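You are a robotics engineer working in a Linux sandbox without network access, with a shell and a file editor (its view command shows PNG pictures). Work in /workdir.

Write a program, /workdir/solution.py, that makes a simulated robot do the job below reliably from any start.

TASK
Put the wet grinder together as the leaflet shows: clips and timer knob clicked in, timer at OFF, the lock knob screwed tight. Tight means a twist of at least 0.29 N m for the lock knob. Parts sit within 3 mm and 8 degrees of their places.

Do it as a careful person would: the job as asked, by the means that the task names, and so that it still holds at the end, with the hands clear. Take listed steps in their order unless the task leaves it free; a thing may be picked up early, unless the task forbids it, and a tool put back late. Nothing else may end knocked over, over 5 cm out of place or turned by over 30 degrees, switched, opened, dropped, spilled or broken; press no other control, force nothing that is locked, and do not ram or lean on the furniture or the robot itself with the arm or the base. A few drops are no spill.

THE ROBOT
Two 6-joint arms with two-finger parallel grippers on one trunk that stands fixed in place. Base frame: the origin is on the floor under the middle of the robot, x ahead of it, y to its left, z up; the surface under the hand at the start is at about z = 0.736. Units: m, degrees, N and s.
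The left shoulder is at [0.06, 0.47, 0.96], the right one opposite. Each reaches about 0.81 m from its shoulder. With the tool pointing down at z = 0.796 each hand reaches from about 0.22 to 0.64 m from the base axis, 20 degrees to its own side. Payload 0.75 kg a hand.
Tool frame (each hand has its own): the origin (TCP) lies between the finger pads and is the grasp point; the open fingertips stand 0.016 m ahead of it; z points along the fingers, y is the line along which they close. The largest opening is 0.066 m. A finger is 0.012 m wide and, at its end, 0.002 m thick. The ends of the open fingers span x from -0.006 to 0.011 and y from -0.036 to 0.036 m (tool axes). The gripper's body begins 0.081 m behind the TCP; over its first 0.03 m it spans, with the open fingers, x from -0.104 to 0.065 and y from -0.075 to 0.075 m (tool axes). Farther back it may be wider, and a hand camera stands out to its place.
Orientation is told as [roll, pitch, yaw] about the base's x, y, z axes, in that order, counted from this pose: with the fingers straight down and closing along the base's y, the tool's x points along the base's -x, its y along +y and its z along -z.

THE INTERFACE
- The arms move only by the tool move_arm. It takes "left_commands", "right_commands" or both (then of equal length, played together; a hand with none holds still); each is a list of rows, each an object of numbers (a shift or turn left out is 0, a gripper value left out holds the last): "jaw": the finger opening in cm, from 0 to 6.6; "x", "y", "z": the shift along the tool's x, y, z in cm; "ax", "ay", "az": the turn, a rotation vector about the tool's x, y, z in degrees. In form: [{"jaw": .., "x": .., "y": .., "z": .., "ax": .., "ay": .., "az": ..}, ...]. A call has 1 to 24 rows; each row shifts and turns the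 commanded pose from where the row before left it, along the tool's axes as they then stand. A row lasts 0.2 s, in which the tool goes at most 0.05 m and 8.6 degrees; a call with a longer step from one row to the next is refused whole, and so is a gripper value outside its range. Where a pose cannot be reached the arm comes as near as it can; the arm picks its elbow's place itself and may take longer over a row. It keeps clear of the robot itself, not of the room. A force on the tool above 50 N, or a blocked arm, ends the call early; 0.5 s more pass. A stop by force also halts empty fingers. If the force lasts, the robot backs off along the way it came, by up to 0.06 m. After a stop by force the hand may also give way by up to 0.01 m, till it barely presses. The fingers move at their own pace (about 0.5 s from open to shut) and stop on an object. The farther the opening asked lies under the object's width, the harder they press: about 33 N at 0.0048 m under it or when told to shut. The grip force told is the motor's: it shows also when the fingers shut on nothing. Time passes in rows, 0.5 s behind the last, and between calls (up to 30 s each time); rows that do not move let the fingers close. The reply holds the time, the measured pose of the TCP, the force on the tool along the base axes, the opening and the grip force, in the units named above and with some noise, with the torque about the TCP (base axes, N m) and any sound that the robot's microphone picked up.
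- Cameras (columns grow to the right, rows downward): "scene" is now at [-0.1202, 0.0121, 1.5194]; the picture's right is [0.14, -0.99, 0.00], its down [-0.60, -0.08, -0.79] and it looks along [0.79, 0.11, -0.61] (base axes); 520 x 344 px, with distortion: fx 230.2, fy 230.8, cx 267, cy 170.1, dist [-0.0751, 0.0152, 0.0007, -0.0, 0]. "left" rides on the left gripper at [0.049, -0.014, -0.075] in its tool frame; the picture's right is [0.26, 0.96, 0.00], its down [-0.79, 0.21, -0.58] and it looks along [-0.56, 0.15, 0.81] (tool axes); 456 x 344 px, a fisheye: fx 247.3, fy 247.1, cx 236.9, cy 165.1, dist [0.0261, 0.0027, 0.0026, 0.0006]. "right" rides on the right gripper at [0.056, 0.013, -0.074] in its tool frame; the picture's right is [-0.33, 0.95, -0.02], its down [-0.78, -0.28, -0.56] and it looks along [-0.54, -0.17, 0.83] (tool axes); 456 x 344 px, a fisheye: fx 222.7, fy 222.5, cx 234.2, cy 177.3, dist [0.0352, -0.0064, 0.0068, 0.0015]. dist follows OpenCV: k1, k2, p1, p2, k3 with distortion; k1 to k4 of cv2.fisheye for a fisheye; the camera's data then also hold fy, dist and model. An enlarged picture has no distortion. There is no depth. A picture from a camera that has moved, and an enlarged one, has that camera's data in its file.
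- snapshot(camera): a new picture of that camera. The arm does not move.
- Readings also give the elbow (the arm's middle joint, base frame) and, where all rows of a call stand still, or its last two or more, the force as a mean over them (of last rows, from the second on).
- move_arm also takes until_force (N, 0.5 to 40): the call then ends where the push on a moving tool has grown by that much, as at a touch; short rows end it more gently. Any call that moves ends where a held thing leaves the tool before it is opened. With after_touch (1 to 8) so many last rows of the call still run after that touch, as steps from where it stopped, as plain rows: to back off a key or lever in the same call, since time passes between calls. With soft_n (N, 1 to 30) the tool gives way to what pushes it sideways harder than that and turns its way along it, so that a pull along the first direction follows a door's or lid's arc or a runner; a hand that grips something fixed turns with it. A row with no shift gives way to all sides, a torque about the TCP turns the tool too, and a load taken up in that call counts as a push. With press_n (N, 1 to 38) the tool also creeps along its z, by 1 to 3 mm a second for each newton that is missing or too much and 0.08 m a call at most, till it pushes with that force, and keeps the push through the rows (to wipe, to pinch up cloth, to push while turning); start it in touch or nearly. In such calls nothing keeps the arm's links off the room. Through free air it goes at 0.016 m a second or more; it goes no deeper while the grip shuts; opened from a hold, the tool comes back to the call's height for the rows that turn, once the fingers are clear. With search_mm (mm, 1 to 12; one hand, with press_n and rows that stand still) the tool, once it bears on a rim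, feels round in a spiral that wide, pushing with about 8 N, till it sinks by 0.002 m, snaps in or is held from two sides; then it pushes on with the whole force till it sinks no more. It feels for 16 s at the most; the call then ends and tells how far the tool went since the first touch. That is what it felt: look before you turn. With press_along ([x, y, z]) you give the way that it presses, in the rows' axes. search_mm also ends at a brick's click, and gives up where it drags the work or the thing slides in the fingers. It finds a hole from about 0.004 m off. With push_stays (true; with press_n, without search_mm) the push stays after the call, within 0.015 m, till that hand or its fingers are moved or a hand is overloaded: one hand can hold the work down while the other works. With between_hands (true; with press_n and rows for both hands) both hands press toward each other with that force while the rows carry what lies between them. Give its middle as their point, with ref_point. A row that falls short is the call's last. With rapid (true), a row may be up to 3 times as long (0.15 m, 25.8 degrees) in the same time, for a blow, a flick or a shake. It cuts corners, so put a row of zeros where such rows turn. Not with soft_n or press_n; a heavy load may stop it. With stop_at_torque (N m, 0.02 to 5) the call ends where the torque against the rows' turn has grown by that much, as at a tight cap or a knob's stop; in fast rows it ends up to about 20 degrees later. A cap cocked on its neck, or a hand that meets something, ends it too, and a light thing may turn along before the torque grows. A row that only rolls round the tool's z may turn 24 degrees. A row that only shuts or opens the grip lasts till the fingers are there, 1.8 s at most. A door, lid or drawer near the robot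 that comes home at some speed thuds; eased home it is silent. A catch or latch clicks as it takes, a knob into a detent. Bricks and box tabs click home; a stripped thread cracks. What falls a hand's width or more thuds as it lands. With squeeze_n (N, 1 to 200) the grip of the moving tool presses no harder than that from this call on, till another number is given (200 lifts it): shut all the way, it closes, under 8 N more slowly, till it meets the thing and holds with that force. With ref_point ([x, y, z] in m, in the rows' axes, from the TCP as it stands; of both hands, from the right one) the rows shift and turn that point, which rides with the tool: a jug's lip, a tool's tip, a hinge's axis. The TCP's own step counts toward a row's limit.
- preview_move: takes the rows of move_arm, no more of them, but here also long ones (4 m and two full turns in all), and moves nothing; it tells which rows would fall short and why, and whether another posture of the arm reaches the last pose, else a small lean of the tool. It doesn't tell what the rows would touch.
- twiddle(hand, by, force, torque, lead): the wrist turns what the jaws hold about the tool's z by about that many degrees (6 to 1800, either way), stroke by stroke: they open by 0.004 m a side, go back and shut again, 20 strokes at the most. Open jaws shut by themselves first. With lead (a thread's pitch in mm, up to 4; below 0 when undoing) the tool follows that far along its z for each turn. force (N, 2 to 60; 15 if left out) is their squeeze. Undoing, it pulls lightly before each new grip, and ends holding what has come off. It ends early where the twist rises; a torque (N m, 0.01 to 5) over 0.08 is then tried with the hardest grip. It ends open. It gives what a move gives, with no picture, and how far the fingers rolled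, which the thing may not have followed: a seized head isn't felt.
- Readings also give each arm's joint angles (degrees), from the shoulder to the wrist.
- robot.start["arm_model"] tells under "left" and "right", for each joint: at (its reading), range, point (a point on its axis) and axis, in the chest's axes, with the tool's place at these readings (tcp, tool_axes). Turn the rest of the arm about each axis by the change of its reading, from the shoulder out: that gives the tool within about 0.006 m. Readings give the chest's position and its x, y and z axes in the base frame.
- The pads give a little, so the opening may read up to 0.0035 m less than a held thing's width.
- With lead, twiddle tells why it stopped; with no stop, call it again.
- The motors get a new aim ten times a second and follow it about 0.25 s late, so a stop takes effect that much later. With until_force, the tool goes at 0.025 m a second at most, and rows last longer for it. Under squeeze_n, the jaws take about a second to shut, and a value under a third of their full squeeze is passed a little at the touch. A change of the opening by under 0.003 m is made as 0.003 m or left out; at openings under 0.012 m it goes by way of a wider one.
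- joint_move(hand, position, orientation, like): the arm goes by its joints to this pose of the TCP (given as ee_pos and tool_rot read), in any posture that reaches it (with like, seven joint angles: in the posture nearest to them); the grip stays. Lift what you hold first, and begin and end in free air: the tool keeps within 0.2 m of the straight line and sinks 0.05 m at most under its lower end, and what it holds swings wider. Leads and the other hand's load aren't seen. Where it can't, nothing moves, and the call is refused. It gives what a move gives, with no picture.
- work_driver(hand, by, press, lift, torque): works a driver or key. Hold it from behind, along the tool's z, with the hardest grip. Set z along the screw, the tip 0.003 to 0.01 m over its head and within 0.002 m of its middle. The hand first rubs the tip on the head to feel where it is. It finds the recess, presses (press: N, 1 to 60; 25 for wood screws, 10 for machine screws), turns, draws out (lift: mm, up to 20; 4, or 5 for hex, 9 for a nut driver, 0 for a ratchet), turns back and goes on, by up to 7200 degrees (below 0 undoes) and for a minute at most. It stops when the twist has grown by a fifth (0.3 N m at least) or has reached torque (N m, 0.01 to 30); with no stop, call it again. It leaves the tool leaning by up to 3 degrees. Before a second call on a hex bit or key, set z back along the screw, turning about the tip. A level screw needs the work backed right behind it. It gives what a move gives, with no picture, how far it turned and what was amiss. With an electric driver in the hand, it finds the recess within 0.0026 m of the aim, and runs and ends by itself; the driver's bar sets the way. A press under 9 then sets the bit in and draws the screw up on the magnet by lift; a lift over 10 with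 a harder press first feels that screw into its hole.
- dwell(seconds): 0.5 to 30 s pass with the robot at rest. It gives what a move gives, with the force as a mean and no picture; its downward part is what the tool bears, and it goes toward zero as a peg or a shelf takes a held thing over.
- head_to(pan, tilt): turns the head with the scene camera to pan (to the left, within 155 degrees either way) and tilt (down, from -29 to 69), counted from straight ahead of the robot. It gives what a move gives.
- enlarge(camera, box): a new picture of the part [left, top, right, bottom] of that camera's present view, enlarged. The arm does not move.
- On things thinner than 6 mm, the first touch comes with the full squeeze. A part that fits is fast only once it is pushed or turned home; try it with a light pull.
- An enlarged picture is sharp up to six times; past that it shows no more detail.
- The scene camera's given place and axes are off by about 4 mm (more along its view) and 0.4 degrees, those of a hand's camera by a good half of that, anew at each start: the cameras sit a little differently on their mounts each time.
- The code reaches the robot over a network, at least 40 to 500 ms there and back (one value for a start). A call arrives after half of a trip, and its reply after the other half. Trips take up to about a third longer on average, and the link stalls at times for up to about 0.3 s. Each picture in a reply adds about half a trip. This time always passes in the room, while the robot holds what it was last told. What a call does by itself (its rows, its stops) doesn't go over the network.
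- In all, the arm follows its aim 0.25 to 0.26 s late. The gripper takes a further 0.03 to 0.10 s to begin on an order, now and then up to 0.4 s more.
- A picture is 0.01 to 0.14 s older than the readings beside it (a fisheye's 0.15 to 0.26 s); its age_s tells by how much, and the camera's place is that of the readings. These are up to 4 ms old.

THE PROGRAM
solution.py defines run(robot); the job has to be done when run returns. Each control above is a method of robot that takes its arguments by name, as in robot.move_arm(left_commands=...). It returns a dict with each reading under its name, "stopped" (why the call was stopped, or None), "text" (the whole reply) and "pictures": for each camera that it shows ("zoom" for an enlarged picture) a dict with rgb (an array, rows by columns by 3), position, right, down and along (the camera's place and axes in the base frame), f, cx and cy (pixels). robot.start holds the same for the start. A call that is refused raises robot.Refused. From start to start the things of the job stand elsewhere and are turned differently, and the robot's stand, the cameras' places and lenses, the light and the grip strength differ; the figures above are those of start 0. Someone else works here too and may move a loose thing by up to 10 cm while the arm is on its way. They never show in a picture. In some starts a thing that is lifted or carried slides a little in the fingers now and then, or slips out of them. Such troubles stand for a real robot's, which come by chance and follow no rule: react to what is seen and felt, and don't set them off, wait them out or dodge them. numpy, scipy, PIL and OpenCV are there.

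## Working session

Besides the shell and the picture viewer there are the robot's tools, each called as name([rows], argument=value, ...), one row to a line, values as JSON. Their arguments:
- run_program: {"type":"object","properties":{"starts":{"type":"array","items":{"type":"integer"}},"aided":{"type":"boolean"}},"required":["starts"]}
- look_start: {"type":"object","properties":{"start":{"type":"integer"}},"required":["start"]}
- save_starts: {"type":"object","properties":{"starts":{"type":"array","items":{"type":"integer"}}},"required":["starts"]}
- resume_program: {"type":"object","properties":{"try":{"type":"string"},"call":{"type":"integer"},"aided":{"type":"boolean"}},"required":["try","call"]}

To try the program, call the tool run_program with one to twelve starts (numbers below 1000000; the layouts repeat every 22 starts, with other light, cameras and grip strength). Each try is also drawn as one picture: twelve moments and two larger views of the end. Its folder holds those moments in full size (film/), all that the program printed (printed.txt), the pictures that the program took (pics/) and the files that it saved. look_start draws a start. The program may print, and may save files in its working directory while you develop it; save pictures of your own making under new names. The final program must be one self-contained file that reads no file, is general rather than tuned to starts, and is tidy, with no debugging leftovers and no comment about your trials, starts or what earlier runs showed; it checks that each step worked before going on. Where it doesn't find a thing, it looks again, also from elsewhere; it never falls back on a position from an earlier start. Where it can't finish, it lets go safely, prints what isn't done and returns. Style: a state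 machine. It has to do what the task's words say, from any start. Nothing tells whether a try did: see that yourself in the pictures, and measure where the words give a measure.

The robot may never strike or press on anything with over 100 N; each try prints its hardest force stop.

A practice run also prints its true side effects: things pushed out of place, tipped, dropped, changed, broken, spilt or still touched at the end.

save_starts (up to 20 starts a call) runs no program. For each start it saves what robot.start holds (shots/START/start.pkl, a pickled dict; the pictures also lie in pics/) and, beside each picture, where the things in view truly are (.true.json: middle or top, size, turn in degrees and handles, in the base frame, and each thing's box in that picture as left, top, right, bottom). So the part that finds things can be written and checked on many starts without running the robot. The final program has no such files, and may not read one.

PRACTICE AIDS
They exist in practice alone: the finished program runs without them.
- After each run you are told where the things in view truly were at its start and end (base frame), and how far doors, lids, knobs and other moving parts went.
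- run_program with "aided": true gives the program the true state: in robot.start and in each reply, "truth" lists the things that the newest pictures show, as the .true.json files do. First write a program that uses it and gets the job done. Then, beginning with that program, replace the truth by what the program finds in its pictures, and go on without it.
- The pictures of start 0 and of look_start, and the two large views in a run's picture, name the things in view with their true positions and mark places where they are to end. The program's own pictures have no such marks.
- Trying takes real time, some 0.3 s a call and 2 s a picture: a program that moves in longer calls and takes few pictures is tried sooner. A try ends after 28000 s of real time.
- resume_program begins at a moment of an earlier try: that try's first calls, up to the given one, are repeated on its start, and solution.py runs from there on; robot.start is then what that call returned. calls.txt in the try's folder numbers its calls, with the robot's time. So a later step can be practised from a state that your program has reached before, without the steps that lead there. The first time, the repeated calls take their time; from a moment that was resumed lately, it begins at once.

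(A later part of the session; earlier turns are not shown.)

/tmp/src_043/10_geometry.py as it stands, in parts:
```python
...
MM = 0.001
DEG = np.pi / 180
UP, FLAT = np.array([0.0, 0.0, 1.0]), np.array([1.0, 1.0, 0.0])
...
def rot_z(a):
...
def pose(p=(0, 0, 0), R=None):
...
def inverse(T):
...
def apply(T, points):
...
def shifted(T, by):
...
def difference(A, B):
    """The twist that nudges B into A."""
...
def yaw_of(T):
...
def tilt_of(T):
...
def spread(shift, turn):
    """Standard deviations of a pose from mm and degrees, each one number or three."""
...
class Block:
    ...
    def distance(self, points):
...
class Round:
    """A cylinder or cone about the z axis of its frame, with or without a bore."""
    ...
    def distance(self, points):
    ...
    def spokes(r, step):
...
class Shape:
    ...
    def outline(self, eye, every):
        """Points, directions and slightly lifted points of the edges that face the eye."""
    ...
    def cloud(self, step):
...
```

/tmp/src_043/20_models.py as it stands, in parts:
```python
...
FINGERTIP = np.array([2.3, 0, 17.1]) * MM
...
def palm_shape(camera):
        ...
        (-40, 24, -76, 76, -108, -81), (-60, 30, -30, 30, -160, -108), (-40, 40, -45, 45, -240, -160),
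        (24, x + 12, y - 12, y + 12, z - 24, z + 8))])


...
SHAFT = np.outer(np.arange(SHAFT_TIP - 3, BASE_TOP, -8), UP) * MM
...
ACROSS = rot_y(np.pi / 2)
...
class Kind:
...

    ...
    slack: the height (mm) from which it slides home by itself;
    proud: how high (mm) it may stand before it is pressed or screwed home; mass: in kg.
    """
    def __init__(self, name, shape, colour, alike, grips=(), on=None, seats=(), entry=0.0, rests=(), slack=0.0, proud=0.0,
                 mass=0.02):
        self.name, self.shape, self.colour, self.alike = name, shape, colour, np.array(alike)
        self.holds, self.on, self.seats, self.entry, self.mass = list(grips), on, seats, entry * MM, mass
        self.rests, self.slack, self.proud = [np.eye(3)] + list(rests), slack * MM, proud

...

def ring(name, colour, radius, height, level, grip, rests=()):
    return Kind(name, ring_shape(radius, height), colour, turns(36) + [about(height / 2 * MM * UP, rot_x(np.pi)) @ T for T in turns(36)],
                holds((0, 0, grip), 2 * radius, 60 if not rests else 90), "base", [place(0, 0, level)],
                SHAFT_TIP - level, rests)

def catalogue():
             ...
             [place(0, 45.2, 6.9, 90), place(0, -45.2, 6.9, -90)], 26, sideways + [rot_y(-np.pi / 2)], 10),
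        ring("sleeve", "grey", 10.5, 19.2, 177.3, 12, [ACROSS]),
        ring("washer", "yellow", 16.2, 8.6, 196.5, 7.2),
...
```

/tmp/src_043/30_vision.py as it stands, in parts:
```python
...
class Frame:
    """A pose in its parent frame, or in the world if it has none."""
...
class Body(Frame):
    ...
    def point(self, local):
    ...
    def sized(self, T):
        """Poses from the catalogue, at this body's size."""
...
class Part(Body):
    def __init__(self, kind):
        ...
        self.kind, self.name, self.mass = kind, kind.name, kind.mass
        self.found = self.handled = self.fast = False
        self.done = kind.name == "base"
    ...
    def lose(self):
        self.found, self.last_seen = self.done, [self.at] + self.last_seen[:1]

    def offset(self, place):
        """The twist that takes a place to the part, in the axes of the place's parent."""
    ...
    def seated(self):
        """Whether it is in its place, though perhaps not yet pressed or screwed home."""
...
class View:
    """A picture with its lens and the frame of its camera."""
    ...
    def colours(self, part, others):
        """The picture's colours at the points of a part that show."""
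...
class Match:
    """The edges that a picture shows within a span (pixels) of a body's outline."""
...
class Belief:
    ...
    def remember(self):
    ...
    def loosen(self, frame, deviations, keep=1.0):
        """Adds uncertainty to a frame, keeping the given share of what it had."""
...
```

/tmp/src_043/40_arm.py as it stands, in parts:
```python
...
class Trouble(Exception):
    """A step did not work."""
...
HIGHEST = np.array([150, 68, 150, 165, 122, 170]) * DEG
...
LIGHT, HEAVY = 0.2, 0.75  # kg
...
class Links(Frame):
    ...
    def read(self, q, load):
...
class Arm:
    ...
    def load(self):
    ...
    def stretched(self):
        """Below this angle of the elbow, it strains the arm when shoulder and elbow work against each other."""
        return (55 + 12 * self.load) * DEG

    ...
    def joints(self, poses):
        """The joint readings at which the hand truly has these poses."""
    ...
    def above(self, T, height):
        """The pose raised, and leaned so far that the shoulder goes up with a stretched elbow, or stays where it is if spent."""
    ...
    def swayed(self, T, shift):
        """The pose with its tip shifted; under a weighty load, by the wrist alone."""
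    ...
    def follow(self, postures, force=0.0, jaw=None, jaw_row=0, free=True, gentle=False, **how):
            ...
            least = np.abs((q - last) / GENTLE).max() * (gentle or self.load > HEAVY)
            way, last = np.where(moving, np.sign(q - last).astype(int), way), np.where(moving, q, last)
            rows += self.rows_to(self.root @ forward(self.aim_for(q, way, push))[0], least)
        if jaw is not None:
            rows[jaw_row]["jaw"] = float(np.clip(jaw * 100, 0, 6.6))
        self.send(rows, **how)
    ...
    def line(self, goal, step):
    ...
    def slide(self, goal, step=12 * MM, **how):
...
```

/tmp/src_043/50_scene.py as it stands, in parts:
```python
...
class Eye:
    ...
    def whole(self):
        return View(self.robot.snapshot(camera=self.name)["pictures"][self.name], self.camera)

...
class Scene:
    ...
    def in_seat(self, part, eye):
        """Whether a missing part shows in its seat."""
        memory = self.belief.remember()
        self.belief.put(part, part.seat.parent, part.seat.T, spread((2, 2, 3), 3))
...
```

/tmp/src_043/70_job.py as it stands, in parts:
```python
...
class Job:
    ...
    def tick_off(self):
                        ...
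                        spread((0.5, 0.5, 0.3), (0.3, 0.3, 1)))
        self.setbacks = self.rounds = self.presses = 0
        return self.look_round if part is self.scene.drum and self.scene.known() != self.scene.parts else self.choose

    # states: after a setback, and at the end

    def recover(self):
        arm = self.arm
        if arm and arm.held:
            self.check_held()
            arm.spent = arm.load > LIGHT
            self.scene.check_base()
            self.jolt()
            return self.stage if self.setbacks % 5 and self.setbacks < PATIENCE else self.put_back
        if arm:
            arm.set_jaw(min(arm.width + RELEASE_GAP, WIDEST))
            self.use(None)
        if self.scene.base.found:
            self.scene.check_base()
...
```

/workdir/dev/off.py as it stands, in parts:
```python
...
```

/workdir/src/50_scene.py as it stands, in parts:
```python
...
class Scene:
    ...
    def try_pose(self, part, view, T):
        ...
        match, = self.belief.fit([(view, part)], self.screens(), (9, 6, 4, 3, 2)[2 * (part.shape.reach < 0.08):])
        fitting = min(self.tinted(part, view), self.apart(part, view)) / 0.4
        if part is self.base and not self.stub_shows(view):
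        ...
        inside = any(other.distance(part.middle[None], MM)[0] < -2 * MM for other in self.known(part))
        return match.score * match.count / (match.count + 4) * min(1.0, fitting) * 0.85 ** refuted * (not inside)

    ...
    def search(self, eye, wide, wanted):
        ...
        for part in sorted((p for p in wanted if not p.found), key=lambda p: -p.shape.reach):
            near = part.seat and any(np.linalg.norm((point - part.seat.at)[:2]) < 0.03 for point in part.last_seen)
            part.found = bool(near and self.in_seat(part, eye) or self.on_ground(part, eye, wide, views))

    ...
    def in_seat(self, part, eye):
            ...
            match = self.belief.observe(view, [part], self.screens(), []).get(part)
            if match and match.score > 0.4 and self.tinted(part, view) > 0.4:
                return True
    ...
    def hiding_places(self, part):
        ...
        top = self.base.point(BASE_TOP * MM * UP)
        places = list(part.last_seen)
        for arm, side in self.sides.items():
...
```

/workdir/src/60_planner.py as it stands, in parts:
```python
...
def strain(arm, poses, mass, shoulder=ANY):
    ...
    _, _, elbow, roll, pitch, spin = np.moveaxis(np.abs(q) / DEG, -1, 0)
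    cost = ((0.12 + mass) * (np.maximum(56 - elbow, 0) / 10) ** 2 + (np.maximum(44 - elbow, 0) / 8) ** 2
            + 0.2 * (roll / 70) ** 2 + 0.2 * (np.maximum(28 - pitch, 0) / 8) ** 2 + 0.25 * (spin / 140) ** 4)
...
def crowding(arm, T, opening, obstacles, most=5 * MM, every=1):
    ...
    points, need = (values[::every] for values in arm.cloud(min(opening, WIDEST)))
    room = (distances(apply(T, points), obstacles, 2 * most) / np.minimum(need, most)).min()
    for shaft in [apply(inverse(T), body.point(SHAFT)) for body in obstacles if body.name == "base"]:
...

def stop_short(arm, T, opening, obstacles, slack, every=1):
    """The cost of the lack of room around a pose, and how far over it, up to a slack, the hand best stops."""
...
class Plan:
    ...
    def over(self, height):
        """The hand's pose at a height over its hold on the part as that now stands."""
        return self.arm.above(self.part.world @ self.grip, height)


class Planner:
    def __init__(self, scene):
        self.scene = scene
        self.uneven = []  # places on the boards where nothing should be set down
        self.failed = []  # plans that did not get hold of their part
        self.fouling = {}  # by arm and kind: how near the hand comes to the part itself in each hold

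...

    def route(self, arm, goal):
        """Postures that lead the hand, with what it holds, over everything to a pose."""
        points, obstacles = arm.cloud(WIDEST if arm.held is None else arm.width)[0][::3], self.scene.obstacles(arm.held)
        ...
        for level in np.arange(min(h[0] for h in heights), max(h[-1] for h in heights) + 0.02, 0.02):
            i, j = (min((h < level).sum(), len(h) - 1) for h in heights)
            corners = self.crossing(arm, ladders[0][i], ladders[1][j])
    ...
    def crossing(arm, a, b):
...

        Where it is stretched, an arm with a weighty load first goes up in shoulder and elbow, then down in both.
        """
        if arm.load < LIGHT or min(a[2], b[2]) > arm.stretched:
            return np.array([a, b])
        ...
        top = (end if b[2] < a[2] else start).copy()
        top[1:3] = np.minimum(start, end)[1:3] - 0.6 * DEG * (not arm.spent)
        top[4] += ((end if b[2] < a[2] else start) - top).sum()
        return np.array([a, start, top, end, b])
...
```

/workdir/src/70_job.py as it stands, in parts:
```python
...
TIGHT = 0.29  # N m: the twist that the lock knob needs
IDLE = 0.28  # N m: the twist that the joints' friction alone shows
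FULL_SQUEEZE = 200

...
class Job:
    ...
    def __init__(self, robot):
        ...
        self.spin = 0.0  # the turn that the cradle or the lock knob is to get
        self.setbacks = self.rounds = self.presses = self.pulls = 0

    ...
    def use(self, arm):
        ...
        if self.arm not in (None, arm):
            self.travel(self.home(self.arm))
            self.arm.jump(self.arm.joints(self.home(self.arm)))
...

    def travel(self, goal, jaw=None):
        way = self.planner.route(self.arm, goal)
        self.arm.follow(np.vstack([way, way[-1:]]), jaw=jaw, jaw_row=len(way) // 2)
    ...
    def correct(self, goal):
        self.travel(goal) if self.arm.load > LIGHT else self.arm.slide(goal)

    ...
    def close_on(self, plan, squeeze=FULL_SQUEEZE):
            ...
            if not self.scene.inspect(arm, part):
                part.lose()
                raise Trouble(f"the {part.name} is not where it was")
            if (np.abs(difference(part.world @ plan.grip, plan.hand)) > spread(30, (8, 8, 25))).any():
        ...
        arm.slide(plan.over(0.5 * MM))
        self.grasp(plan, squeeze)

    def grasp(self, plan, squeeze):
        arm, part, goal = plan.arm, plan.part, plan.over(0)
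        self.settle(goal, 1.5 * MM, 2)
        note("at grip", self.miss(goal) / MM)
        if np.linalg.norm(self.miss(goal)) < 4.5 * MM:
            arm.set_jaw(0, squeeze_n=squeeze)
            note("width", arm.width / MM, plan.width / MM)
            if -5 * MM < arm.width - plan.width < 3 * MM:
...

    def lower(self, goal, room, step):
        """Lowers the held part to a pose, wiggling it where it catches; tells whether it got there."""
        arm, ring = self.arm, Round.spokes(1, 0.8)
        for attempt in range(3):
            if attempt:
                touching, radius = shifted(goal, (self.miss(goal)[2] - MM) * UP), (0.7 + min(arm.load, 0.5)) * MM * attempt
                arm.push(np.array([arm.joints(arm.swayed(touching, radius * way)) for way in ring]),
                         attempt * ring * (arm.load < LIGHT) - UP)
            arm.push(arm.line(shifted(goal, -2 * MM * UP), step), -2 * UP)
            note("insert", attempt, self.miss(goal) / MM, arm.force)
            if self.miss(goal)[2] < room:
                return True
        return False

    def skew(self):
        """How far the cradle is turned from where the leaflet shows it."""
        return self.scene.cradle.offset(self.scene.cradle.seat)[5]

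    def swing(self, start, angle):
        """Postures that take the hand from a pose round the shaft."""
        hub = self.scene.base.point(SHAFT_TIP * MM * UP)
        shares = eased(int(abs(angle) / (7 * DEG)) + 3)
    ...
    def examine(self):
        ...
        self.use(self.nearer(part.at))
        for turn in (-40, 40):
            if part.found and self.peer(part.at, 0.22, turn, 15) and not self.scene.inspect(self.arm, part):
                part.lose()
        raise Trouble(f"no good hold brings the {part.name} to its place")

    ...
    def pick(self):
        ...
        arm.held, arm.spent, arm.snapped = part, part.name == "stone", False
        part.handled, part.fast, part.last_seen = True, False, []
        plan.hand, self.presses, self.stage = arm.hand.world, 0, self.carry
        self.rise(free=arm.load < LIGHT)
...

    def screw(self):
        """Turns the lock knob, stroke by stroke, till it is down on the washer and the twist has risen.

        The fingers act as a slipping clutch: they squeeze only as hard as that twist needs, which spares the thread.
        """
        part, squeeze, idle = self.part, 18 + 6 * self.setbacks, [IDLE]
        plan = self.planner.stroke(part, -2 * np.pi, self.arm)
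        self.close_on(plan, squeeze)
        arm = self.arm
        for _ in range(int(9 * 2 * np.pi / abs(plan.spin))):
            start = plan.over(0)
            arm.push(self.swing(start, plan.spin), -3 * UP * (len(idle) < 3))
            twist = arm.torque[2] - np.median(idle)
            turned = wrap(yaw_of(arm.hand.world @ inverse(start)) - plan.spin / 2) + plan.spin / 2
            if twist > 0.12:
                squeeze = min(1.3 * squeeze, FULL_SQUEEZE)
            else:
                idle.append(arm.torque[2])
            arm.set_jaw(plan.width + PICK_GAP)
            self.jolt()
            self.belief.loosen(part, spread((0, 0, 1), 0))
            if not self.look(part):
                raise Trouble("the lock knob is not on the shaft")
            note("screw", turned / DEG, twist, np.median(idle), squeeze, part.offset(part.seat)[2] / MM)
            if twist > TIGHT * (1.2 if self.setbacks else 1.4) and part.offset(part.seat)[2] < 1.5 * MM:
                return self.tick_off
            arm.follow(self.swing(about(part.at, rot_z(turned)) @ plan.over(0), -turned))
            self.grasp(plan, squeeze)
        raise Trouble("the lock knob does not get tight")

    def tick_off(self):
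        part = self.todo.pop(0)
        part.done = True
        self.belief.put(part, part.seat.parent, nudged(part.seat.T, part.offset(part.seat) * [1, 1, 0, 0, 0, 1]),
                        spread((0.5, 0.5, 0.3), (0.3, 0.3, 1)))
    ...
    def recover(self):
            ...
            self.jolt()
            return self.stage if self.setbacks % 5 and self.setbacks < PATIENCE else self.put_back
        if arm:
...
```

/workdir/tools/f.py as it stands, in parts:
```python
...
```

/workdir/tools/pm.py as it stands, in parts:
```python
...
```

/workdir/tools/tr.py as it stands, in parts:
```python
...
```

```bash
cd /workdir && python tools/f.py 043_start22 597 618 | cut -c1-140; python tools/tr.py 043_start22 585 618 cover base| cut -c1-200; python tools/mont.py /tmp/m.jpg 2 0.9 runs/043_start22/v{590,600,614}.jpg runs/043_start22/film/11*
```

```text
597 move_ r 1 [0.4565, -0.3058, 0.779] F [4.6, 2.4, 4.6] M [-0.11, 0.37, -0.12] q [28, 40, 87, -12, 68, -30] 0.0105 
598 move_ r 4 [0.4573, -0.3044, 0.815] F [-2.9, -1.5, -8.4] M [0.13, -0.39, 0.07] q [28, 36, 87, -11, 72, -31] 0.0105 
599 move_ r 23 [0.3381, -0.0486, 0.8698] F [1.8, 3.8, 4.8] M [-0.33, 0.23, -0.15] q [62, 33, 80, -17, 64, -108] 0.0105 
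601 move_ r 2 [0.3379, -0.0484, 0.8673] F [10.1, 18.0, -2.8] M [-0.31, 0.23, -0.12] q [63, 32, 82, -20, 62, -105] 0.0105 
602 move_ r 5 [0.3375, -0.0478, 0.8528] F [3.4, 7.4, 14.6] M [-0.44, 0.3, -0.17] q [64, 34, 83, -21, 60, -104] 0.0105 
603 move_ r 2 [0.3375, -0.0482, 0.8527] F [3.4, 9.0, 11.8] M [0.04, -0.11, 0.01] q [64, 34, 83, -20, 60, -104] 0.0105 
604 move_ r 2 [0.3375, -0.0483, 0.8529] F [2.7, 4.1, 13.8] M [0.18, 0.09, 0.02] q [64, 34, 83, -20, 60, -104] 0.0105 
605 move_ r 2 [0.3376, -0.0483, 0.8528] F [1.0, 2.0, 17.7] M [0.38, -0.2, 0.14] q [64, 34, 83, -21, 60, -104] 0.0105 
606 move_ r 2 [0.3377, -0.0484, 0.8529] F [1.4, 5.7, 22.2] M [0.24, -0.14, 0.16] q [64, 34, 83, -21, 60, -104] 0.0105 
607 move_ r 2 [0.3377, -0.0487, 0.8528] F [-2.6, -5.7, 23.0] M [0.67, -0.26, 0.21] q [64, 34, 83, -21, 60, -104] 0.0105 
608 move_ r 2 [0.3377, -0.0487, 0.8526] F [1.3, 2.4, 28.4] M [0.41, -0.3, 0.16] q [64, 34, 83, -21, 60, -104] 0.0105 
609 move_ r 2 [0.3384, -0.0484, 0.8516] F [-6.4, -14.8, 41.0] M [0.54, -0.06, 0.02] q [64, 34, 83, -21, 60, -104] 0.0105 
610 move_ r 3 [0.3376, -0.0478, 0.8505] F [4.0, 9.2, -1.8] M [0.18, 0.23, -0.02] q [64, 34, 83, -21, 59, -104] 0.0105 
611 move_ r 2 [0.3376, -0.0478, 0.8505] F [2.1, 3.5, -2.3] M [0.21, 0.17, 0.04] q [64, 34, 83, -21, 60, -104] 0.0105 
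612 move_ r 1 [0.3379, -0.0479, 0.8506] F [3.0, 4.7, 0.2] M [-0.06, 0.13, -0.07] q [64, 34, 83, -21, 60, -104] 0.0175 
613 move_ r 4 [0.3376, -0.0486, 0.8851] F [-0.3, -2.2, -8.6] M [0.32, -0.17, 0.14] q [64, 31, 81, -20, 64, -106] 0.0175 
615 move_ r 24 [0.2757, -0.4273, 1.0757] F [10.1, 2.8, 5.1] M [0.04, -0.39, 0.04] q [14, -25, 112, -3, 96, -2] 0.0175 
616 move_ r 4 [0.2461, -0.4464, 1.0765] F [10.3, 3.7, 4.8] M [-0.02, -0.42, 0.02] q [9, -31, 115, -2, 98, 10] 0.0175 
617 joint r 0 [0.2459, -0.4465, 1.0766] F [2.8, -0.6, 3.5] M [0.12, -0.28, 0.04] q [9, -31, 115, -2, 98, 10] 0.0175 
590 left [('base', [439.0, 18.0, 845.0], -92.0, 0), ('cover', [461.0, 17.0, 925.0], -36.0, 0)]
594 right [('base', [439.0, 18.0, 845.0], -92.0, 0), ('cover', [461.0, 17.0, 925.0], -36.0, 0)]
600 right [('base', [439.0, 18.0, 845.0], -92.0, 0), ('cover', [461.0, 17.0, 925.0], -36.0, 0)]
614 right [('base', [439.0, 18.0, 845.0], -92.0, 0), ('cover', [568.0, 115.0, 826.0], 108.0, 65)]
```

View /tmp/m.jpg

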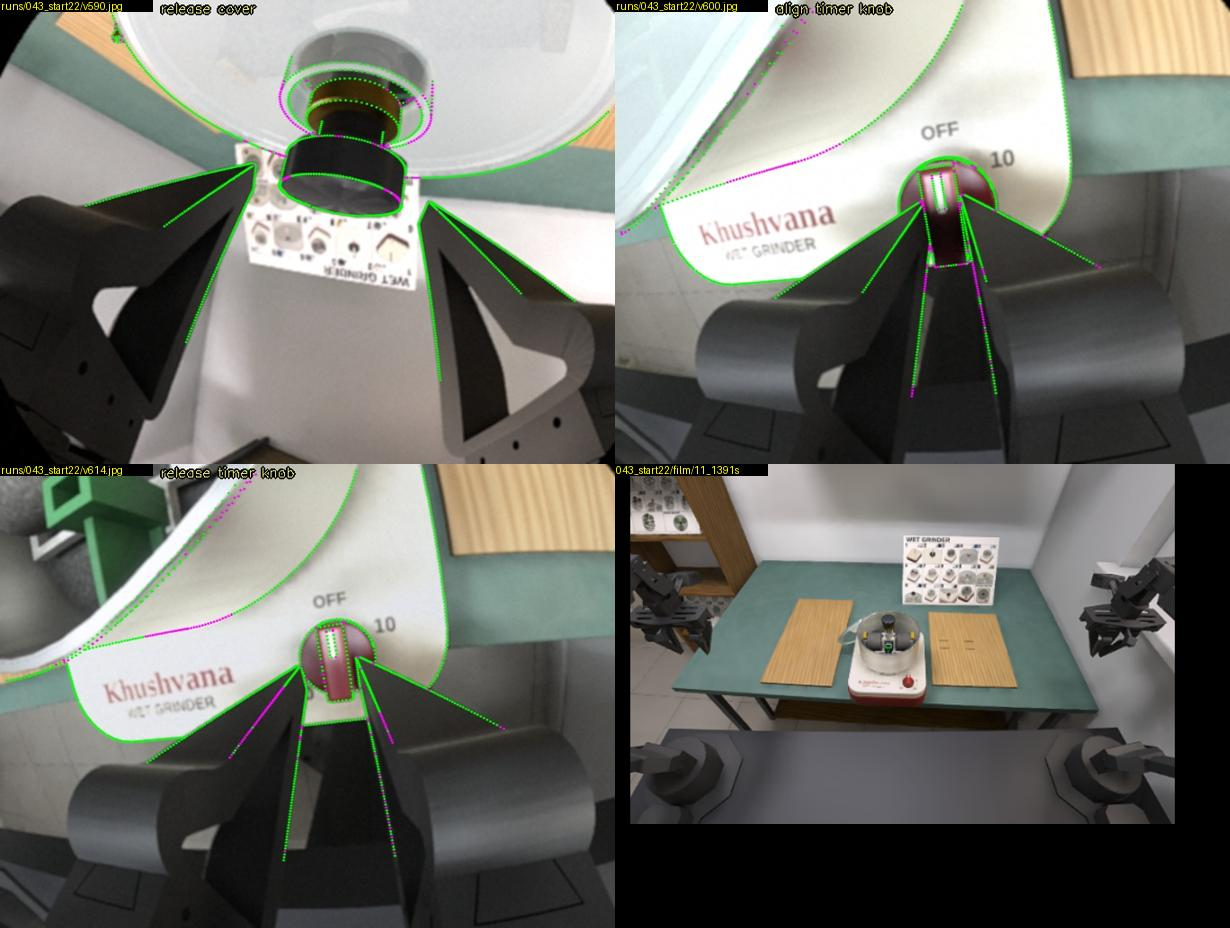

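```bash
cd /workdir
cat > /tmp/e.py <<'E'
from rep import rep,between
rep('src/20_models.py','(24, x + 12, y - 12, y + 12, z - 24, z + 8)','(24, x + 20, y - 20, y + 20, z - 24, z + 14)',
'''proud: how high (mm) it may stand before it is pressed or screwed home; mass: in kg.''','''proud: how high (mm) it may stand before it is pressed or screwed home; mass: in kg;
    tint: the share of it that surely shows in its colour, which is small where it mirrors its surroundings.''',
'''mass=0.02):''','''mass=0.02, tint=0.4):''',
'''self.rests, self.slack, self.proud = [np.eye(3)] + list(rests), slack * MM, proud''','''self.rests, self.slack, self.proud, self.tint = [np.eye(3)] + list(rests), slack * MM, proud, tint''',
'level, grip, rests=()):','level, grip, rests=(), **more):','SHAFT_TIP - level, rests)','SHAFT_TIP - level, rests, **more)',
'177.3, 12, [ACROSS])','177.3, 12, [ACROSS], tint=0.18)')
rep('src/30_vision.py','self.found = self.handled = self.fast = False','self.found = self.handled = self.fast = self.lost_at_seat = False',
'''[self.at] + self.last_seen[:1]
''','''[self.at] + self.last_seen[:3]
        self.lost_at_seat |= bool(self.seat) and np.linalg.norm((self.at - self.seat.at) * FLAT) < 0.03
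''')
rep('src/40_arm.py','''        return (55 + 12 * self.load) * DEG''','''        return (55 + 12 * self.load if self.load > LIGHT else 52) * DEG''',
'''np.where(moving, q, last)
''','''np.where(moving, q, last)
            if moving[1] != moving[2] and q[2] < self.stretched - 5 * DEG:
                way[1:3] = way[1 + moving[2]]
''')
rep('src/50_scene.py','''fitting = min(self.tinted(part, view), self.apart(part, view)) / 0.4''','''fitting = min(self.tinted(part, view) / part.kind.tint, self.apart(part, view) / 0.4)
        hidden = len(view.outline(part)[0]) - match.count''',
'match.count / (match.count + 4) * min','match.count / (match.count + 4 + 0.3 * hidden) * min',
'''            near = part.seat and any(np.linalg.norm((point - part.seat.at)[:2]) < 0.03 for point in part.last_seen)
            part.found = bool(near and''','''            part.found = bool(part.lost_at_seat and''',
'self.tinted(part, view) > 0.4:','self.tinted(part, view) > part.kind.tint:',
'places = list(part.last_seen)','places = part.last_seen[-1:] + part.last_seen[:-1][:1]')
between('src/60_planner.py','''    room = (distances(apply(T, points)''','''def stop_short''','''    gaps = distances(apply(T, points), obstacles, 2 * most)
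    for shaft in [apply(inverse(T), body.point(SHAFT)) for body in obstacles if body.name == "base"]:
        gaps, need = np.r_[gaps, arm.palm.shape.distance(shaft).min() - 3 * MM], np.r_[need, most]
    room = (gaps / np.minimum(need, most)).min()
    return 1.5 * (2 - room) ** 3 + 100 * max(0.7 - room, 0) ** 2 if gaps.min() > -0.5 * most else np.inf


''')
rep('src/60_planner.py','(np.maximum(44 - elbow, 0) / 8) ** 2','(np.maximum(47 - elbow, 0) / 9) ** 2',
'''def route(self, arm, goal):
        """Postures that lead the hand, with what it holds, over everything to a pose."""''','''def route(self, arm, goal, lift=0.0):
        """Postures that raise the hand by at least the lift and lead it, with what it holds, over everything to a pose."""''',
'''i, j = (min((h < level).sum(), len(h) - 1) for h in heights)''','''i, j = (min((h < max(level, h[0] + least)).sum(), len(h) - 1) for h, least in zip(heights, (lift, 0)))''',
'''Where it is stretched, an arm with a weighty load first''','''Where it is stretched, the arm first''',
'''if arm.load < LIGHT or min(a[2], b[2]) > arm.stretched:''','''if min(a[2], b[2]) > arm.stretched - 3 * DEG * (arm.load < LIGHT):''',
'''0.6 * DEG * (not arm.spent)
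        top[4] += ((end if b[2] < a[2] else start) - top).sum()''','''0.6 * DEG * (arm.load > LIGHT and not arm.spent)
        top[4] = min(top[4] + ((end if b[2] < a[2] else start) - top).sum(), HIGHEST[4])''')
rep('src/70_job.py','''IDLE = 0.28  # N m: the twist that the joints' friction alone shows
''','',
'self.setbacks = self.rounds = self.presses = self.pulls = 0','self.setbacks = self.rounds = self.presses = self.pulls = self.retries = 0',
'self.travel(self.home(self.arm))','self.travel(self.home(self.arm), lift=HOVER)',
'''jaw=None):
        way = self.planner.route(self.arm, goal)''','''jaw=None, lift=0.0):
        way = self.planner.route(self.arm, goal, lift)''',
'if self.arm.load > LIGHT else self.arm.slide(goal)','if self.arm.load > LIGHT or self.arm.q[2] < 44 * DEG else self.arm.slide(goal)',
'''        self.grasp(plan, squeeze)

    def grasp(self, plan, squeeze):
        arm, part, goal = plan.arm, plan.part, plan.over(0)
        self.settle(goal, 1.5 * MM, 2)
        note("at grip", self.miss(goal) / MM)
        if np.linalg.norm(self.miss(goal)) < 4.5 * MM:''','''        self.grasp(plan, squeeze)

    def grasp(self, plan, squeeze):
        arm, part, goal = plan.arm, plan.part, plan.over(0)
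        threaded = part.name == "lock knob" and part.seated()
        tolerance = (2.5 if threaded else 1.5) * MM
        self.settle(goal, tolerance, 2)
        note("at grip", self.miss(goal) / MM)
        if np.linalg.norm(self.miss(goal)) < 3 * tolerance:''',
'''        part.lose()
        raise Trouble(f"the fingers did''','''            part.lose()
        raise Trouble(f"the fingers did''',
'part.handled, part.fast, part.last_seen = True, False, []','part.handled, part.fast, part.lost_at_seat, part.last_seen = True, False, False, []',
'plan.hand, self.presses, self.stage = arm.hand.world, 0, self.carry','plan.hand, self.presses, self.retries, self.stage = arm.hand.world, 0, 0, self.carry',
'''            return self.stage if self.setbacks % 5 and self.setbacks < PATIENCE else self.put_back''','''            self.retries += 1
            return self.stage if self.retries < 3 + 2 * arm.load and self.setbacks < PATIENCE else self.put_back''',
'''        for turn in (-40, 40):
            if part.found and self.peer(part.at, 0.22, turn, 15) and not self.scene.inspect(self.arm, part):
                part.lose()
''','''        seen = [self.scene.inspect(self.arm, part) for turn in (-40, 40) if self.peer(part.at, 0.22, turn, 15)]
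        if not (seen and all(seen)):
            part.lose()
''')
between('src/70_job.py','    def lower(self','    def skew(','''    def lower(self, goal, room, step):
        """Lowers the held part to a pose; tells whether it got there.

        Where it catches, a weighty part is wiggled, and a light one is raised and tried a little aside.
        """
        arm, aim = self.arm, goal
        for attempt in range(3 if arm.load > LIGHT else 7):
            height = self.miss(goal)[2]
            if attempt and arm.load > LIGHT:
                touching, radius = shifted(goal, (height - MM) * UP), 1.2 * MM * attempt
                arm.push(np.array([arm.joints(arm.swayed(touching, radius * way)) for way in Round.spokes(1, 0.8)]), -UP)
            elif attempt:
                aim = shifted(goal, 1.5 * MM * rot_z(2.4 * attempt)[0])
                arm.push(arm.line(shifted(aim, (height + 5 * MM) * UP), 3 * MM), 0)
            arm.push(arm.line(shifted(aim, -2 * MM * UP), step), -2 * UP)
            note("insert", attempt, self.miss(goal) / MM, arm.force)
            if self.miss(goal)[2] < room:
                return True
        return False

''')
between('src/70_job.py','    def screw(self','    def tick_off(','''    def screw(self):
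        """Turns the lock knob, stroke by stroke, till it is down on the washer and the twist has risen.

        The fingers act as a slipping clutch: they squeeze only as hard as that twist needs, which spares the thread.
        The last strokes are short, since slipping fingers creep off the knob.
        """
        part, squeeze = self.part, 18 + 4 * self.setbacks
        plan = self.planner.stroke(part, -150 * DEG, self.arm)
        idle = [0.08 + 0.37 * np.sin(tilt_of(plan.hand))]  # twists that the joints' friction alone shows
        end, twist = plan.turned(plan.spin), 0.0
        for stroke in range(int(12 * 2 * np.pi / abs(plan.spin))):
            angle = max(plan.spin, -DEG * (40 if twist > 0.12 else 75 if part.offset(part.seat)[2] < MM else 360))
            start = end.turned(-angle)
            if stroke:
                back = yaw_of(start.over(0) @ inverse(self.arm.hand.world))
                self.arm.follow(self.swing(start.turned(-back).over(0), back))
            (self.grasp if stroke else self.close_on)(start, squeeze)
            self.arm.push(self.swing(start.over(0), angle), -3 * UP * (stroke < 2))
            twist = self.arm.torque[2] - np.median(idle)
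            if twist > 0.12:
                squeeze = min(1.3 * squeeze, FULL_SQUEEZE)
            else:
                idle.append(self.arm.torque[2])
            self.arm.set_jaw(plan.width + PICK_GAP)
            self.jolt()
            self.belief.loosen(part, spread((0, 0, 1), 0))
            if not self.look(part):
                raise Trouble("the lock knob is not on the shaft")
            note("screw", angle / DEG, twist, np.median(idle), squeeze, part.offset(part.seat)[2] / MM)
            if twist > TIGHT * (1.2 if self.setbacks else 1.4) and part.offset(part.seat)[2] < 1.5 * MM:
                return self.tick_off
        raise Trouble("the lock knob does not get tight")

''')
rep('src/60_planner.py','''        return self.arm.above(self.part.world @ self.grip, height)
''','''        return self.arm.above(self.part.world @ self.grip, height)

    def turned(self, angle):
        """The same plan with the hand farther round the part's axis."""
        plan = copy.copy(self)
        plan.grip = pose(R=rot_z(angle)) @ self.grip
        plan.hand = self.part.world @ plan.grip
        return plan
''')
E
PYTHONPATH=tools python /tmp/e.py; head -30 src/10_geometry.py; cat tools/rep.py; grep -n "def tilt_of" -A3 src/10*; grep -n "def stop_short" -B6 src/60*; grep -n "def skew\|def tick_off" src/70*
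```

```text
import re
from operator import itemgetter

import cv2
import numpy as np
from scipy.spatial import ConvexHull
from scipy.spatial.transform import Rotation

MM = 0.001
DEG = np.pi / 180
UP, FLAT = np.array([0.0, 0.0, 1.0]), np.array([1.0, 1.0, 0.0])
first = itemgetter(0)


# ---------------------------------------------------------------- poses

def rot_x(a):
    c, s = np.cos(a), np.sin(a)
    return np.array([[1, 0, 0], [0, c, -s], [0, s, c]])


def rot_y(a):
    c, s = np.cos(a), np.sin(a)
    return np.array([[c, 0, s], [0, 1, 0], [-s, 0, c]])


def rot_z(a):
    c, s = np.cos(a), np.sin(a)
    return np.array([[c, -s, 0], [s, c, 0], [0, 0, 1]])

def rep(f,*pairs):
    f='/workdir/'+f;s=open(f).read()
    for a,b in zip(pairs[::2],pairs[1::2]):
        assert s.count(a)==1,(f,s.count(a),a[:80])
        s=s.replace(a,b)
    open(f,'w').write(s)
def between(f,a,b,new):
    f='/workdir/'+f;s=open(f).read();assert s.count(a)==1,(f,s.count(a),a);i=s.index(a);j=s.index(b,i+len(a)) if b else len(s)
    open(f,'w').write(s[:i]+new+s[j:])
83:def tilt_of(T):
84-    return np.arccos(np.clip(T[2, 2], -1, 1))
85-
86-
31-    for shaft in [apply(inverse(T), body.point(SHAFT)) for body in obstacles if body.name == "base"]:
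32-        gaps, need = np.r_[gaps, arm.palm.shape.distance(shaft).min() - 3 * MM], np.r_[need, most]
33-    room = (gaps / np.minimum(need, most)).min()
34-    return 1.5 * (2 - room) ** 3 + 100 * max(0.7 - room, 0) ** 2 if gaps.min() > -0.5 * most else np.inf
35-
36-
37:def stop_short(arm, T, opening, obstacles, slack, every=1):
211:    def skew(self):
530:    def tick_off(self):
```

```bash
cd /workdir && sed -i 's/^import re$/import copy\nimport re/' src/10_geometry.py && cat > /tmp/a.py <<'E'
exec(open('dev/replay.py').read())
for run in sorted(glob.glob('runs/04[23]*')):
    L=open(run+'/log.txt').read()
    if 'plan timer' not in L: continue
    r=run[5:];F=Fake(r);o=[]
    for f in sorted(glob.glob(run+'/w*.pkl')):
        n=int(f[-7:-4]);w=pickle.load(open(f,'rb'))
        if w['cam'][2,3]<1.4 or not w['truth']: continue
        B={b[1]:b for b in w['bodies']}
        if B['stone'][3]!='cradle': continue
        on=B['cover'][3]=='base' if 'cover' in B else False
        if not on and o: continue
        if not o: J=ck(r,'*_finish') if glob.glob(run+'/ck*_finish*') else None
        if J is None: break
        s=J.scene;s.base.T=inverse(s.base.parent.world)@B['base'][2];v=View(F.pic(n),s.head.camera);s.palette=s.head.palette
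        c=s.named('cover')[0];t=s.named('timer knob')[0]
        rgb=v.colours(c,s.screens()).max(1)/s.palette.wood_light
        o.append('%d %s cover %.2f t%.2f %s timer %.2f t%.2f|'%(n,on,Match(v,c,s.screens(),1).score,s.tinted(c,v),np.percentile(rgb,[15,50]).round(2),Match(v,t,s.screens(),1).score,s.tinted(t,v)))
    print(r,*o[:3])
E
cat >> dev/dbg.py <<'E'
Part.lost_at_seat=False;Job.retries=0
E
python /tmp/a.py | cut -c1-250
```

```text
Traceback (most recent call last):
  File "/tmp/a.py", line 10, in <module>
    if B['stone'][3]!='cradle': continue
       ~^^^^^^^^^
KeyError: 'stone'
```

```bash
cd /workdir && sed -i "s/if B\['stone'\]\[3\]!='cradle'/if 'stone' not in B or B['stone'][3]!='cradle'/" /tmp/a.py; python /tmp/a.py | cut -c1-250
```

```text
042_start0 422 False cover 0.51 t0.53 [0.36 0.73] timer -0.05 t0.00|Traceback (most recent call last):
  File "/tmp/a.py", line 15, in <module>
    s=J.scene;s.base.T=inverse(s.base.parent.world)@B['base'][2];v=View(F.pic(n),s.head.camera);s.palette=s.head.palette
                                                                        ~~~~~^^^
  File "<string>", line 12, in pic
KeyError: 154
```

```bash
cd /workdir && sed -i "s/runs\/04\[23\]\*/runs\/043*/" /tmp/a.py; python /tmp/a.py 2>&1| cut -c1-250; python tools/mont.py /tmp/m.jpg 3 0.7 runs/043_start8/v618.jpg runs/043_start3/v750.jpg runs/043_start3/v338.jpg
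```

```text
043_start1 546 False cover 0.35 t0.67 [0.67 1.06] timer 0.00 t0.00|
043_start10 161 False cover 0.47 t0.49 [0.16 0.71] timer -0.14 t0.00| 532 True cover 0.76 t0.86 [0.79 0.95] timer -0.03 t0.00| 533 True cover 0.77 t0.87 [0.8  0.94] timer -0.03 t0.00|
Traceback (most recent call last):
  File "/tmp/a.py", line 15, in <module>
    s=J.scene;s.base.T=inverse(s.base.parent.world)@B['base'][2];v=View(F.pic(n),s.head.camera);s.palette=s.head.palette
                                                                        ~~~~~^^^
  File "<string>", line 12, in pic
KeyError: 15
```

View /tmp/m.jpg

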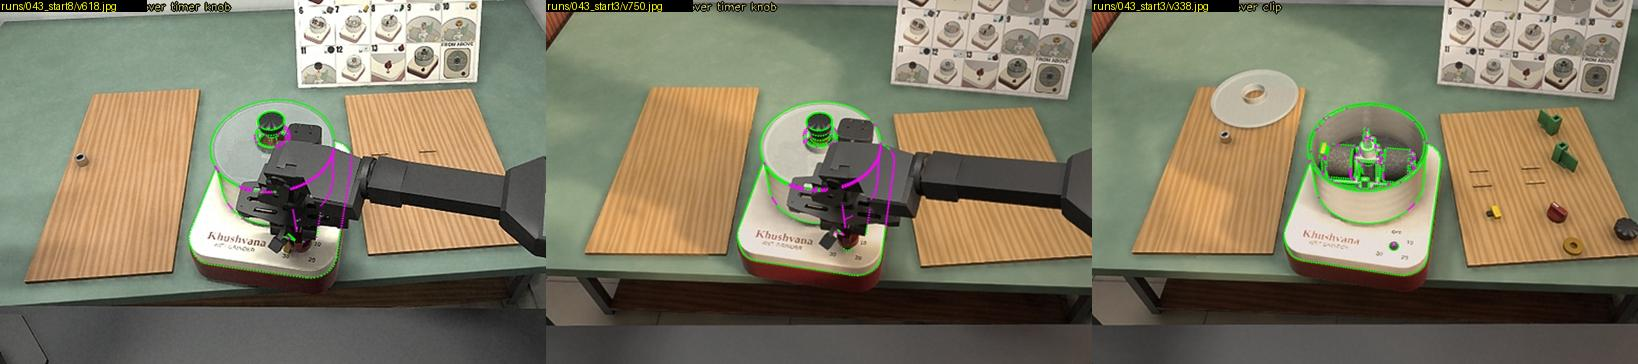

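```bash
cd /workdir && cat > /tmp/e.py <<'E'
from rep import rep,between
rep('src/50_scene.py','''        """Whether a missing part shows in its seat."""
        memory = self.belief.remember()''','''        """Whether a part shows in its seat."""
        memory, self.palette = self.belief.remember(), eye.palette''',
'if match and match.score > 0.4 and self.tinted(part, view) > part.kind.tint:','if match and match.score * min(1, 0.5 * self.tinted(part, view) / part.kind.tint) > 0.42:')
rep('src/70_job.py','''        self.setbacks = self.rounds = self.presses = 0
        return self.look_round if part is self.scene.drum and self.scene.known() != self.scene.parts else self.choose
''','''        self.setbacks = self.rounds = self.presses = 0
        if part is self.scene.drum and self.scene.known() != self.scene.parts:
            return self.look_round
        return self.verify if part is self.scene.parts[-1] else self.choose

    def verify(self):
        """With the hands away, looks whether the loose cover has stayed on."""
        scene, cover = self.scene, self.scene.named("cover")[0]
        self.use(None)
        scene.check_base()
        if scene.in_seat(cover, scene.head):
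            return self.finish
        cover.done = False
        cover.lose()
        self.todo.append(cover)
        raise Trouble("the cover has come off")
''')
s=open('src/70_job.py').read();i=s.index('    def screw(');j=s.index('    def tick_off(')
b=s[i:j].replace('self.arm.','arm.').replace('end, twist = plan.turned(plan.spin), 0.0','arm, end, twist = plan.arm, plan.turned(plan.spin), 0.0')
open('src/70_job.py','w').write(s[:i]+b+s[j:])
E
PYTHONPATH=tools python /tmp/e.py; cat > /tmp/a.py <<'E'
exec(open('dev/replay.py').read())
for run in ('043_start3','043_start11'):
  for f in sorted(glob.glob('runs/%s/ck*put_back_clip*'%run)):
    J=unpickle(f);o=J.planner.settings(J.arm,J.part.seat.world,0);c,_,T=o.best();print(f[-21:-18],round(c),(inverse(J.part.seat.world)@T)[0,2].round(2),end='; ')
  print()
for run,n in(('043_start7','277_find'),('043_start8','402_find')):
    J=replay(run,n);J.robot.r.L=[l for l in J.robot.r.L if l[1] in('snapshot','enlarge')];J.arm=None
    J.look_round();print(J.part.found,J.part.at)
# cover absent
for run,n in(('043_start10','447_recover'),('043_start7','307_recover'),('043_start8','422_recover'),('043_start3','334_recover')):
    J=replay(run,n);F=J.robot.r;l=[l for l in F.L if l[1]=='enlarge'][0];F.L=[l,l];s=J.scene;s.check_base();c=s.named('cover')[0];c.seat=Frame(c.sized(c.kind.seats)[0],s.base)
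    _t=Scene.tinted;Scene.tinted=lambda s,p,v:(print(round(Match(v,p,s.screens(),1).score,2),round(_t(s,p,v),2),end=' '),_t(s,p,v))[1]
    print(s.in_seat(c,s.head));Scene.tinted=_t
E
python /tmp/a.py; cat tools/simall.sh; cat dev/sim.py | head -50
```

```text
286 129 0.53; 403 141 -0.21; 440 149 -0.23; 473 138 -0.21; 497 142 -0.24; 
export OMP_NUM_THREADS=1
python dev/sim.py 0 1 2 3 4 5 > /tmp/a.txt 2>&1 &  python dev/sim.py 6 7 8 9 10 11 > /tmp/b.txt 2>&1; wait; cat /tmp/a.txt /tmp/b.txt
# offline plan of the whole job: python dev/sim.py START.. ; parts are teleported
import sys
exec(open('/workdir/dev/off.py').read())
def note(*w): pass
def ready(s,run=os.environ.get('RUN','040')):
    J=unpickle(sorted(glob.glob('/workdir/runs/%s_start%d/ck_*pull_base*'%(run,s)))[0]);S=J.scene;J.planner.fouling={}
    for p in S.parts: p.found=p in J.belief.slots;p.mass=p.kind.mass
    S.map_table(fview(sorted(glob.glob('/workdir/runs/%s_start%d/pics/*zoom.png'%(run,s)))[0],S.head.camera)) if setattr(S,'palette',S.head.palette) is None else 0
    sh=J.planner.base_shift(0)
    if sh is not None: S.base.T=shifted(S.base.T,sh)
    return J
def sim(J,until=None):
    S=J.scene;out=[];n=0
    while J.todo and J.part.name!=until:
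        p=J.part;t=time.process_time();n+=1
        if n>60: break
        try: st=J.choose()
        except Trouble as e: st=None;out.append('\n  !!%s'%p.name)
        t=time.process_time()-t
        if st==J.find:
            p.found=True;p.seat=Frame(p.sized(p.kind.seats)[0],S.named(p.kind.on)[0]);out.append('?'+p.name)
        elif st==J.turn_cradle:
            try: pl=J.planner.stroke(S.cradle,J.spin,J.arm);out.append('turn%s%.0f'%(pl.arm.side[0],pl.spin/DEG));a=pl.spin
            except Trouble: out.append('!!turn');a=J.spin
            S.cradle.T=S.cradle.T@pose(R=rot_z(a));continue
        elif st:
            pl=J.plan;J.arm=pl.arm
            out.append('%s:%s%.1f/%.0f%s%s'%(p.name[:4],pl.arm.side[0],pl.cost,180-tilt_of(p.world@pl.grip)/DEG,'>' if pl.stopover is not None else '','(%.0fs)'%t if t>4 else ''))
            if pl.stopover is not None: p.parent=S.table;p.T=inverse(S.table.world)@pl.stopover;continue
        p.parent,p.T=p.seat.parent,p.seat.T;J.todo.pop(0);p.done=True;J.rounds=0
    return ' '.join(out)
if __name__=='__main__' and len(sys.argv)>1:
    for s in map(int,sys.argv[1:]):
        J=ready(s);print(s,'D',[round(float(np.linalg.norm((J.scene.base.at-a.root[:3,3])[:2])),3) for a in J.arms],sim(J),flush=True)Traceback (most recent call last):
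  File "/tmp/a.py", line 4, in <module>
    J=unpickle(f);o=J.planner.settings(J.arm,J.part.seat.world,0);c,_,T=o.best();print(f[-21:-18],round(c),(inverse(J.part.seat.world)@T)[0,2].round(2),end='; ')
                                                                                                  ~~~~~^^^
OverflowError: cannot convert float infinity to integer
```

```bash
cd /workdir && cat > /tmp/b.py <<'E'
exec(open('dev/off.py').read())
for f in sorted(glob.glob('runs/043_start11/ck*put_back_clip*'))[:7]:
    J=unpickle(f);arm=J.arm;part=J.part
    o=J.planner.settings(arm,part.seat.world,0)
    print(f[-21:-18],o.cost,[ (arm.joints(T)/DEG).round(0) for T in o.poses[0]], (difference(arm.grip.T,pose(FINGERTIP))/spread(1,1)).round(1))
    for T in o.poses[0]:
        pts,need=arm.cloud(arm.width+RELEASE_GAP)
        w=apply(T,pts);r=[]
        for b in J.scene.obstacles(part):
            d=b.distance(w,.01)/MM;k=d.argmin()
            if d[k]<1.5:r.append((b.name,d[k].round(2).item(),(pts[k]/MM).round(0).tolist()))
        print('   tilt',round(180-tilt_of(T)/DEG,1),'lean in part',(inverse(part.seat.world)@T)[:3,2].round(2),r,(arm.palm.shape.distance(apply(inverse(T),J.scene.base.point(SHAFT))).min()/MM).round(1))
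print([(p.offset(p.seat)/spread(1,1)).round(1) for p in J.scene.parts if p.done and p.seat])
E
python /tmp/b.py
```

```text
220 [[inf inf]] [array([ -47.,   60.,   22.,  -12.,   73., -155.]), array([-54.,  69.,  11.,  11., 125.,  22.])] [-0.3  0.1  0.2  0.6  4.8  0.4]
   tilt 26.7 lean in part [ 0.46 -0.01 -0.89] [('stone', 1.04, [-3.0, -16.0, 17.0])] 17.3
   tilt 28.4 lean in part [-0.46  0.01 -0.89] [('drum', -0.89, [-1.0, 18.0, -9.0])] 65.5
238 [[inf inf]] [array([ -47.,   61.,   22.,  -12.,   73., -155.]), array([-54.,  69.,  11.,  11., 125.,  22.])] [ 0.1  0.3 -0.2  0.2  4.2 -0.2]
   tilt 27.0 lean in part [ 0.47 -0.   -0.88] [] 16.0
   tilt 28.7 lean in part [-0.47  0.   -0.88] [('drum', -1.26, [-5.0, -18.0, -5.0])] 65.0
259 [[inf inf]] [array([ -47.,   58.,   27.,  -11.,   70., -155.]), array([-54.,  69.,  11.,  10., 126.,  22.])] [-0.4 -0.1  1.5 -0.4  4.   0.1]
   tilt 26.9 lean in part [ 0.47  0.01 -0.89] [('stone', 0.55, [-3.0, -16.0, 17.0])] 17.9
   tilt 28.6 lean in part [-0.47 -0.01 -0.89] [('drum', -1.34, [-3.0, 24.0, 1.0])] 66.6
292 [[inf inf]] [array([ -47.,   58.,   26.,  -12.,   70., -154.]), array([-54.,  69.,  11.,  11., 126.,  23.])] [-0.4 -0.   0.2  0.2  3.7 -0.3]
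   tilt 27.8 lean in part [ 0.48 -0.   -0.88] [] 18.7
   tilt 29.4 lean in part [-0.48  0.   -0.88] [('drum', -1.38, [-5.0, -18.0, -5.0])] 69.2
307 [[2.146   inf]] [array([ -47.,   51.,   41.,  -15.,   59., -151.]), array([-54.,  70.,  11.,  12., 129.,  22.])] [0. 0. 0. 0. 0. 0.]
   tilt 31.1 lean in part [ 0.53  0.   -0.85] [('stone', -0.32, [-3.0, -16.0, 17.0])] 14.2
   tilt 32.7 lean in part [-0.53 -0.   -0.85] [('drum', -1.22, [-3.0, 17.0, -0.0])] 72.0
324 [[inf inf]] [array([ -47.,   61.,   20.,  -12.,   74., -155.]), array([-54.,  69.,  11.,  11., 125.,  22.])] [-0.   0.1  0.2  0.7  4.5  0.4]
   tilt 26.7 lean in part [ 0.46 -0.01 -0.89] [('stone', 0.94, [-3.0, -16.0, 17.0])] 17.0
   tilt 28.2 lean in part [-0.46  0.01 -0.89] [('drum', -0.73, [-1.0, 18.0, -9.0])] 64.8
343 [[inf inf]] [array([ -47.,   58.,   26.,  -11.,   71., -155.]), array([-54.,  69.,  11.,  10., 125.,  22.])] [ 0.9 -0.1  1.8 -0.2  4.7  0. ]
   tilt 26.6 lean in part [ 0.46  0.   -0.89] [('stone', -0.19, [-3.0, -16.0, 17.0])] 19.0
   tilt 28.1 lean in part [-0.46 -0.   -0.89] [('drum', -1.38, [-3.0, 17.0, -0.0])] 66.6
[array([-0.4,  0.2, -0.1, -0. , -0. , -0. ]), array([ 0.1,  0.6, -0.4, -0.1,  0.1, -0.1]), array([-0.7,  1.4, -0. , -0.1, -0. , -0.2]), array([ 0.8,  0.1,  0.5,  0.7,  0. , -1.6]), array([ 0.1, -0.3,  0.2, -0. , -0.8, -0. ]), array([-1.1, -0.3,  0. , -0. ,  0.4, -0.3])]
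```

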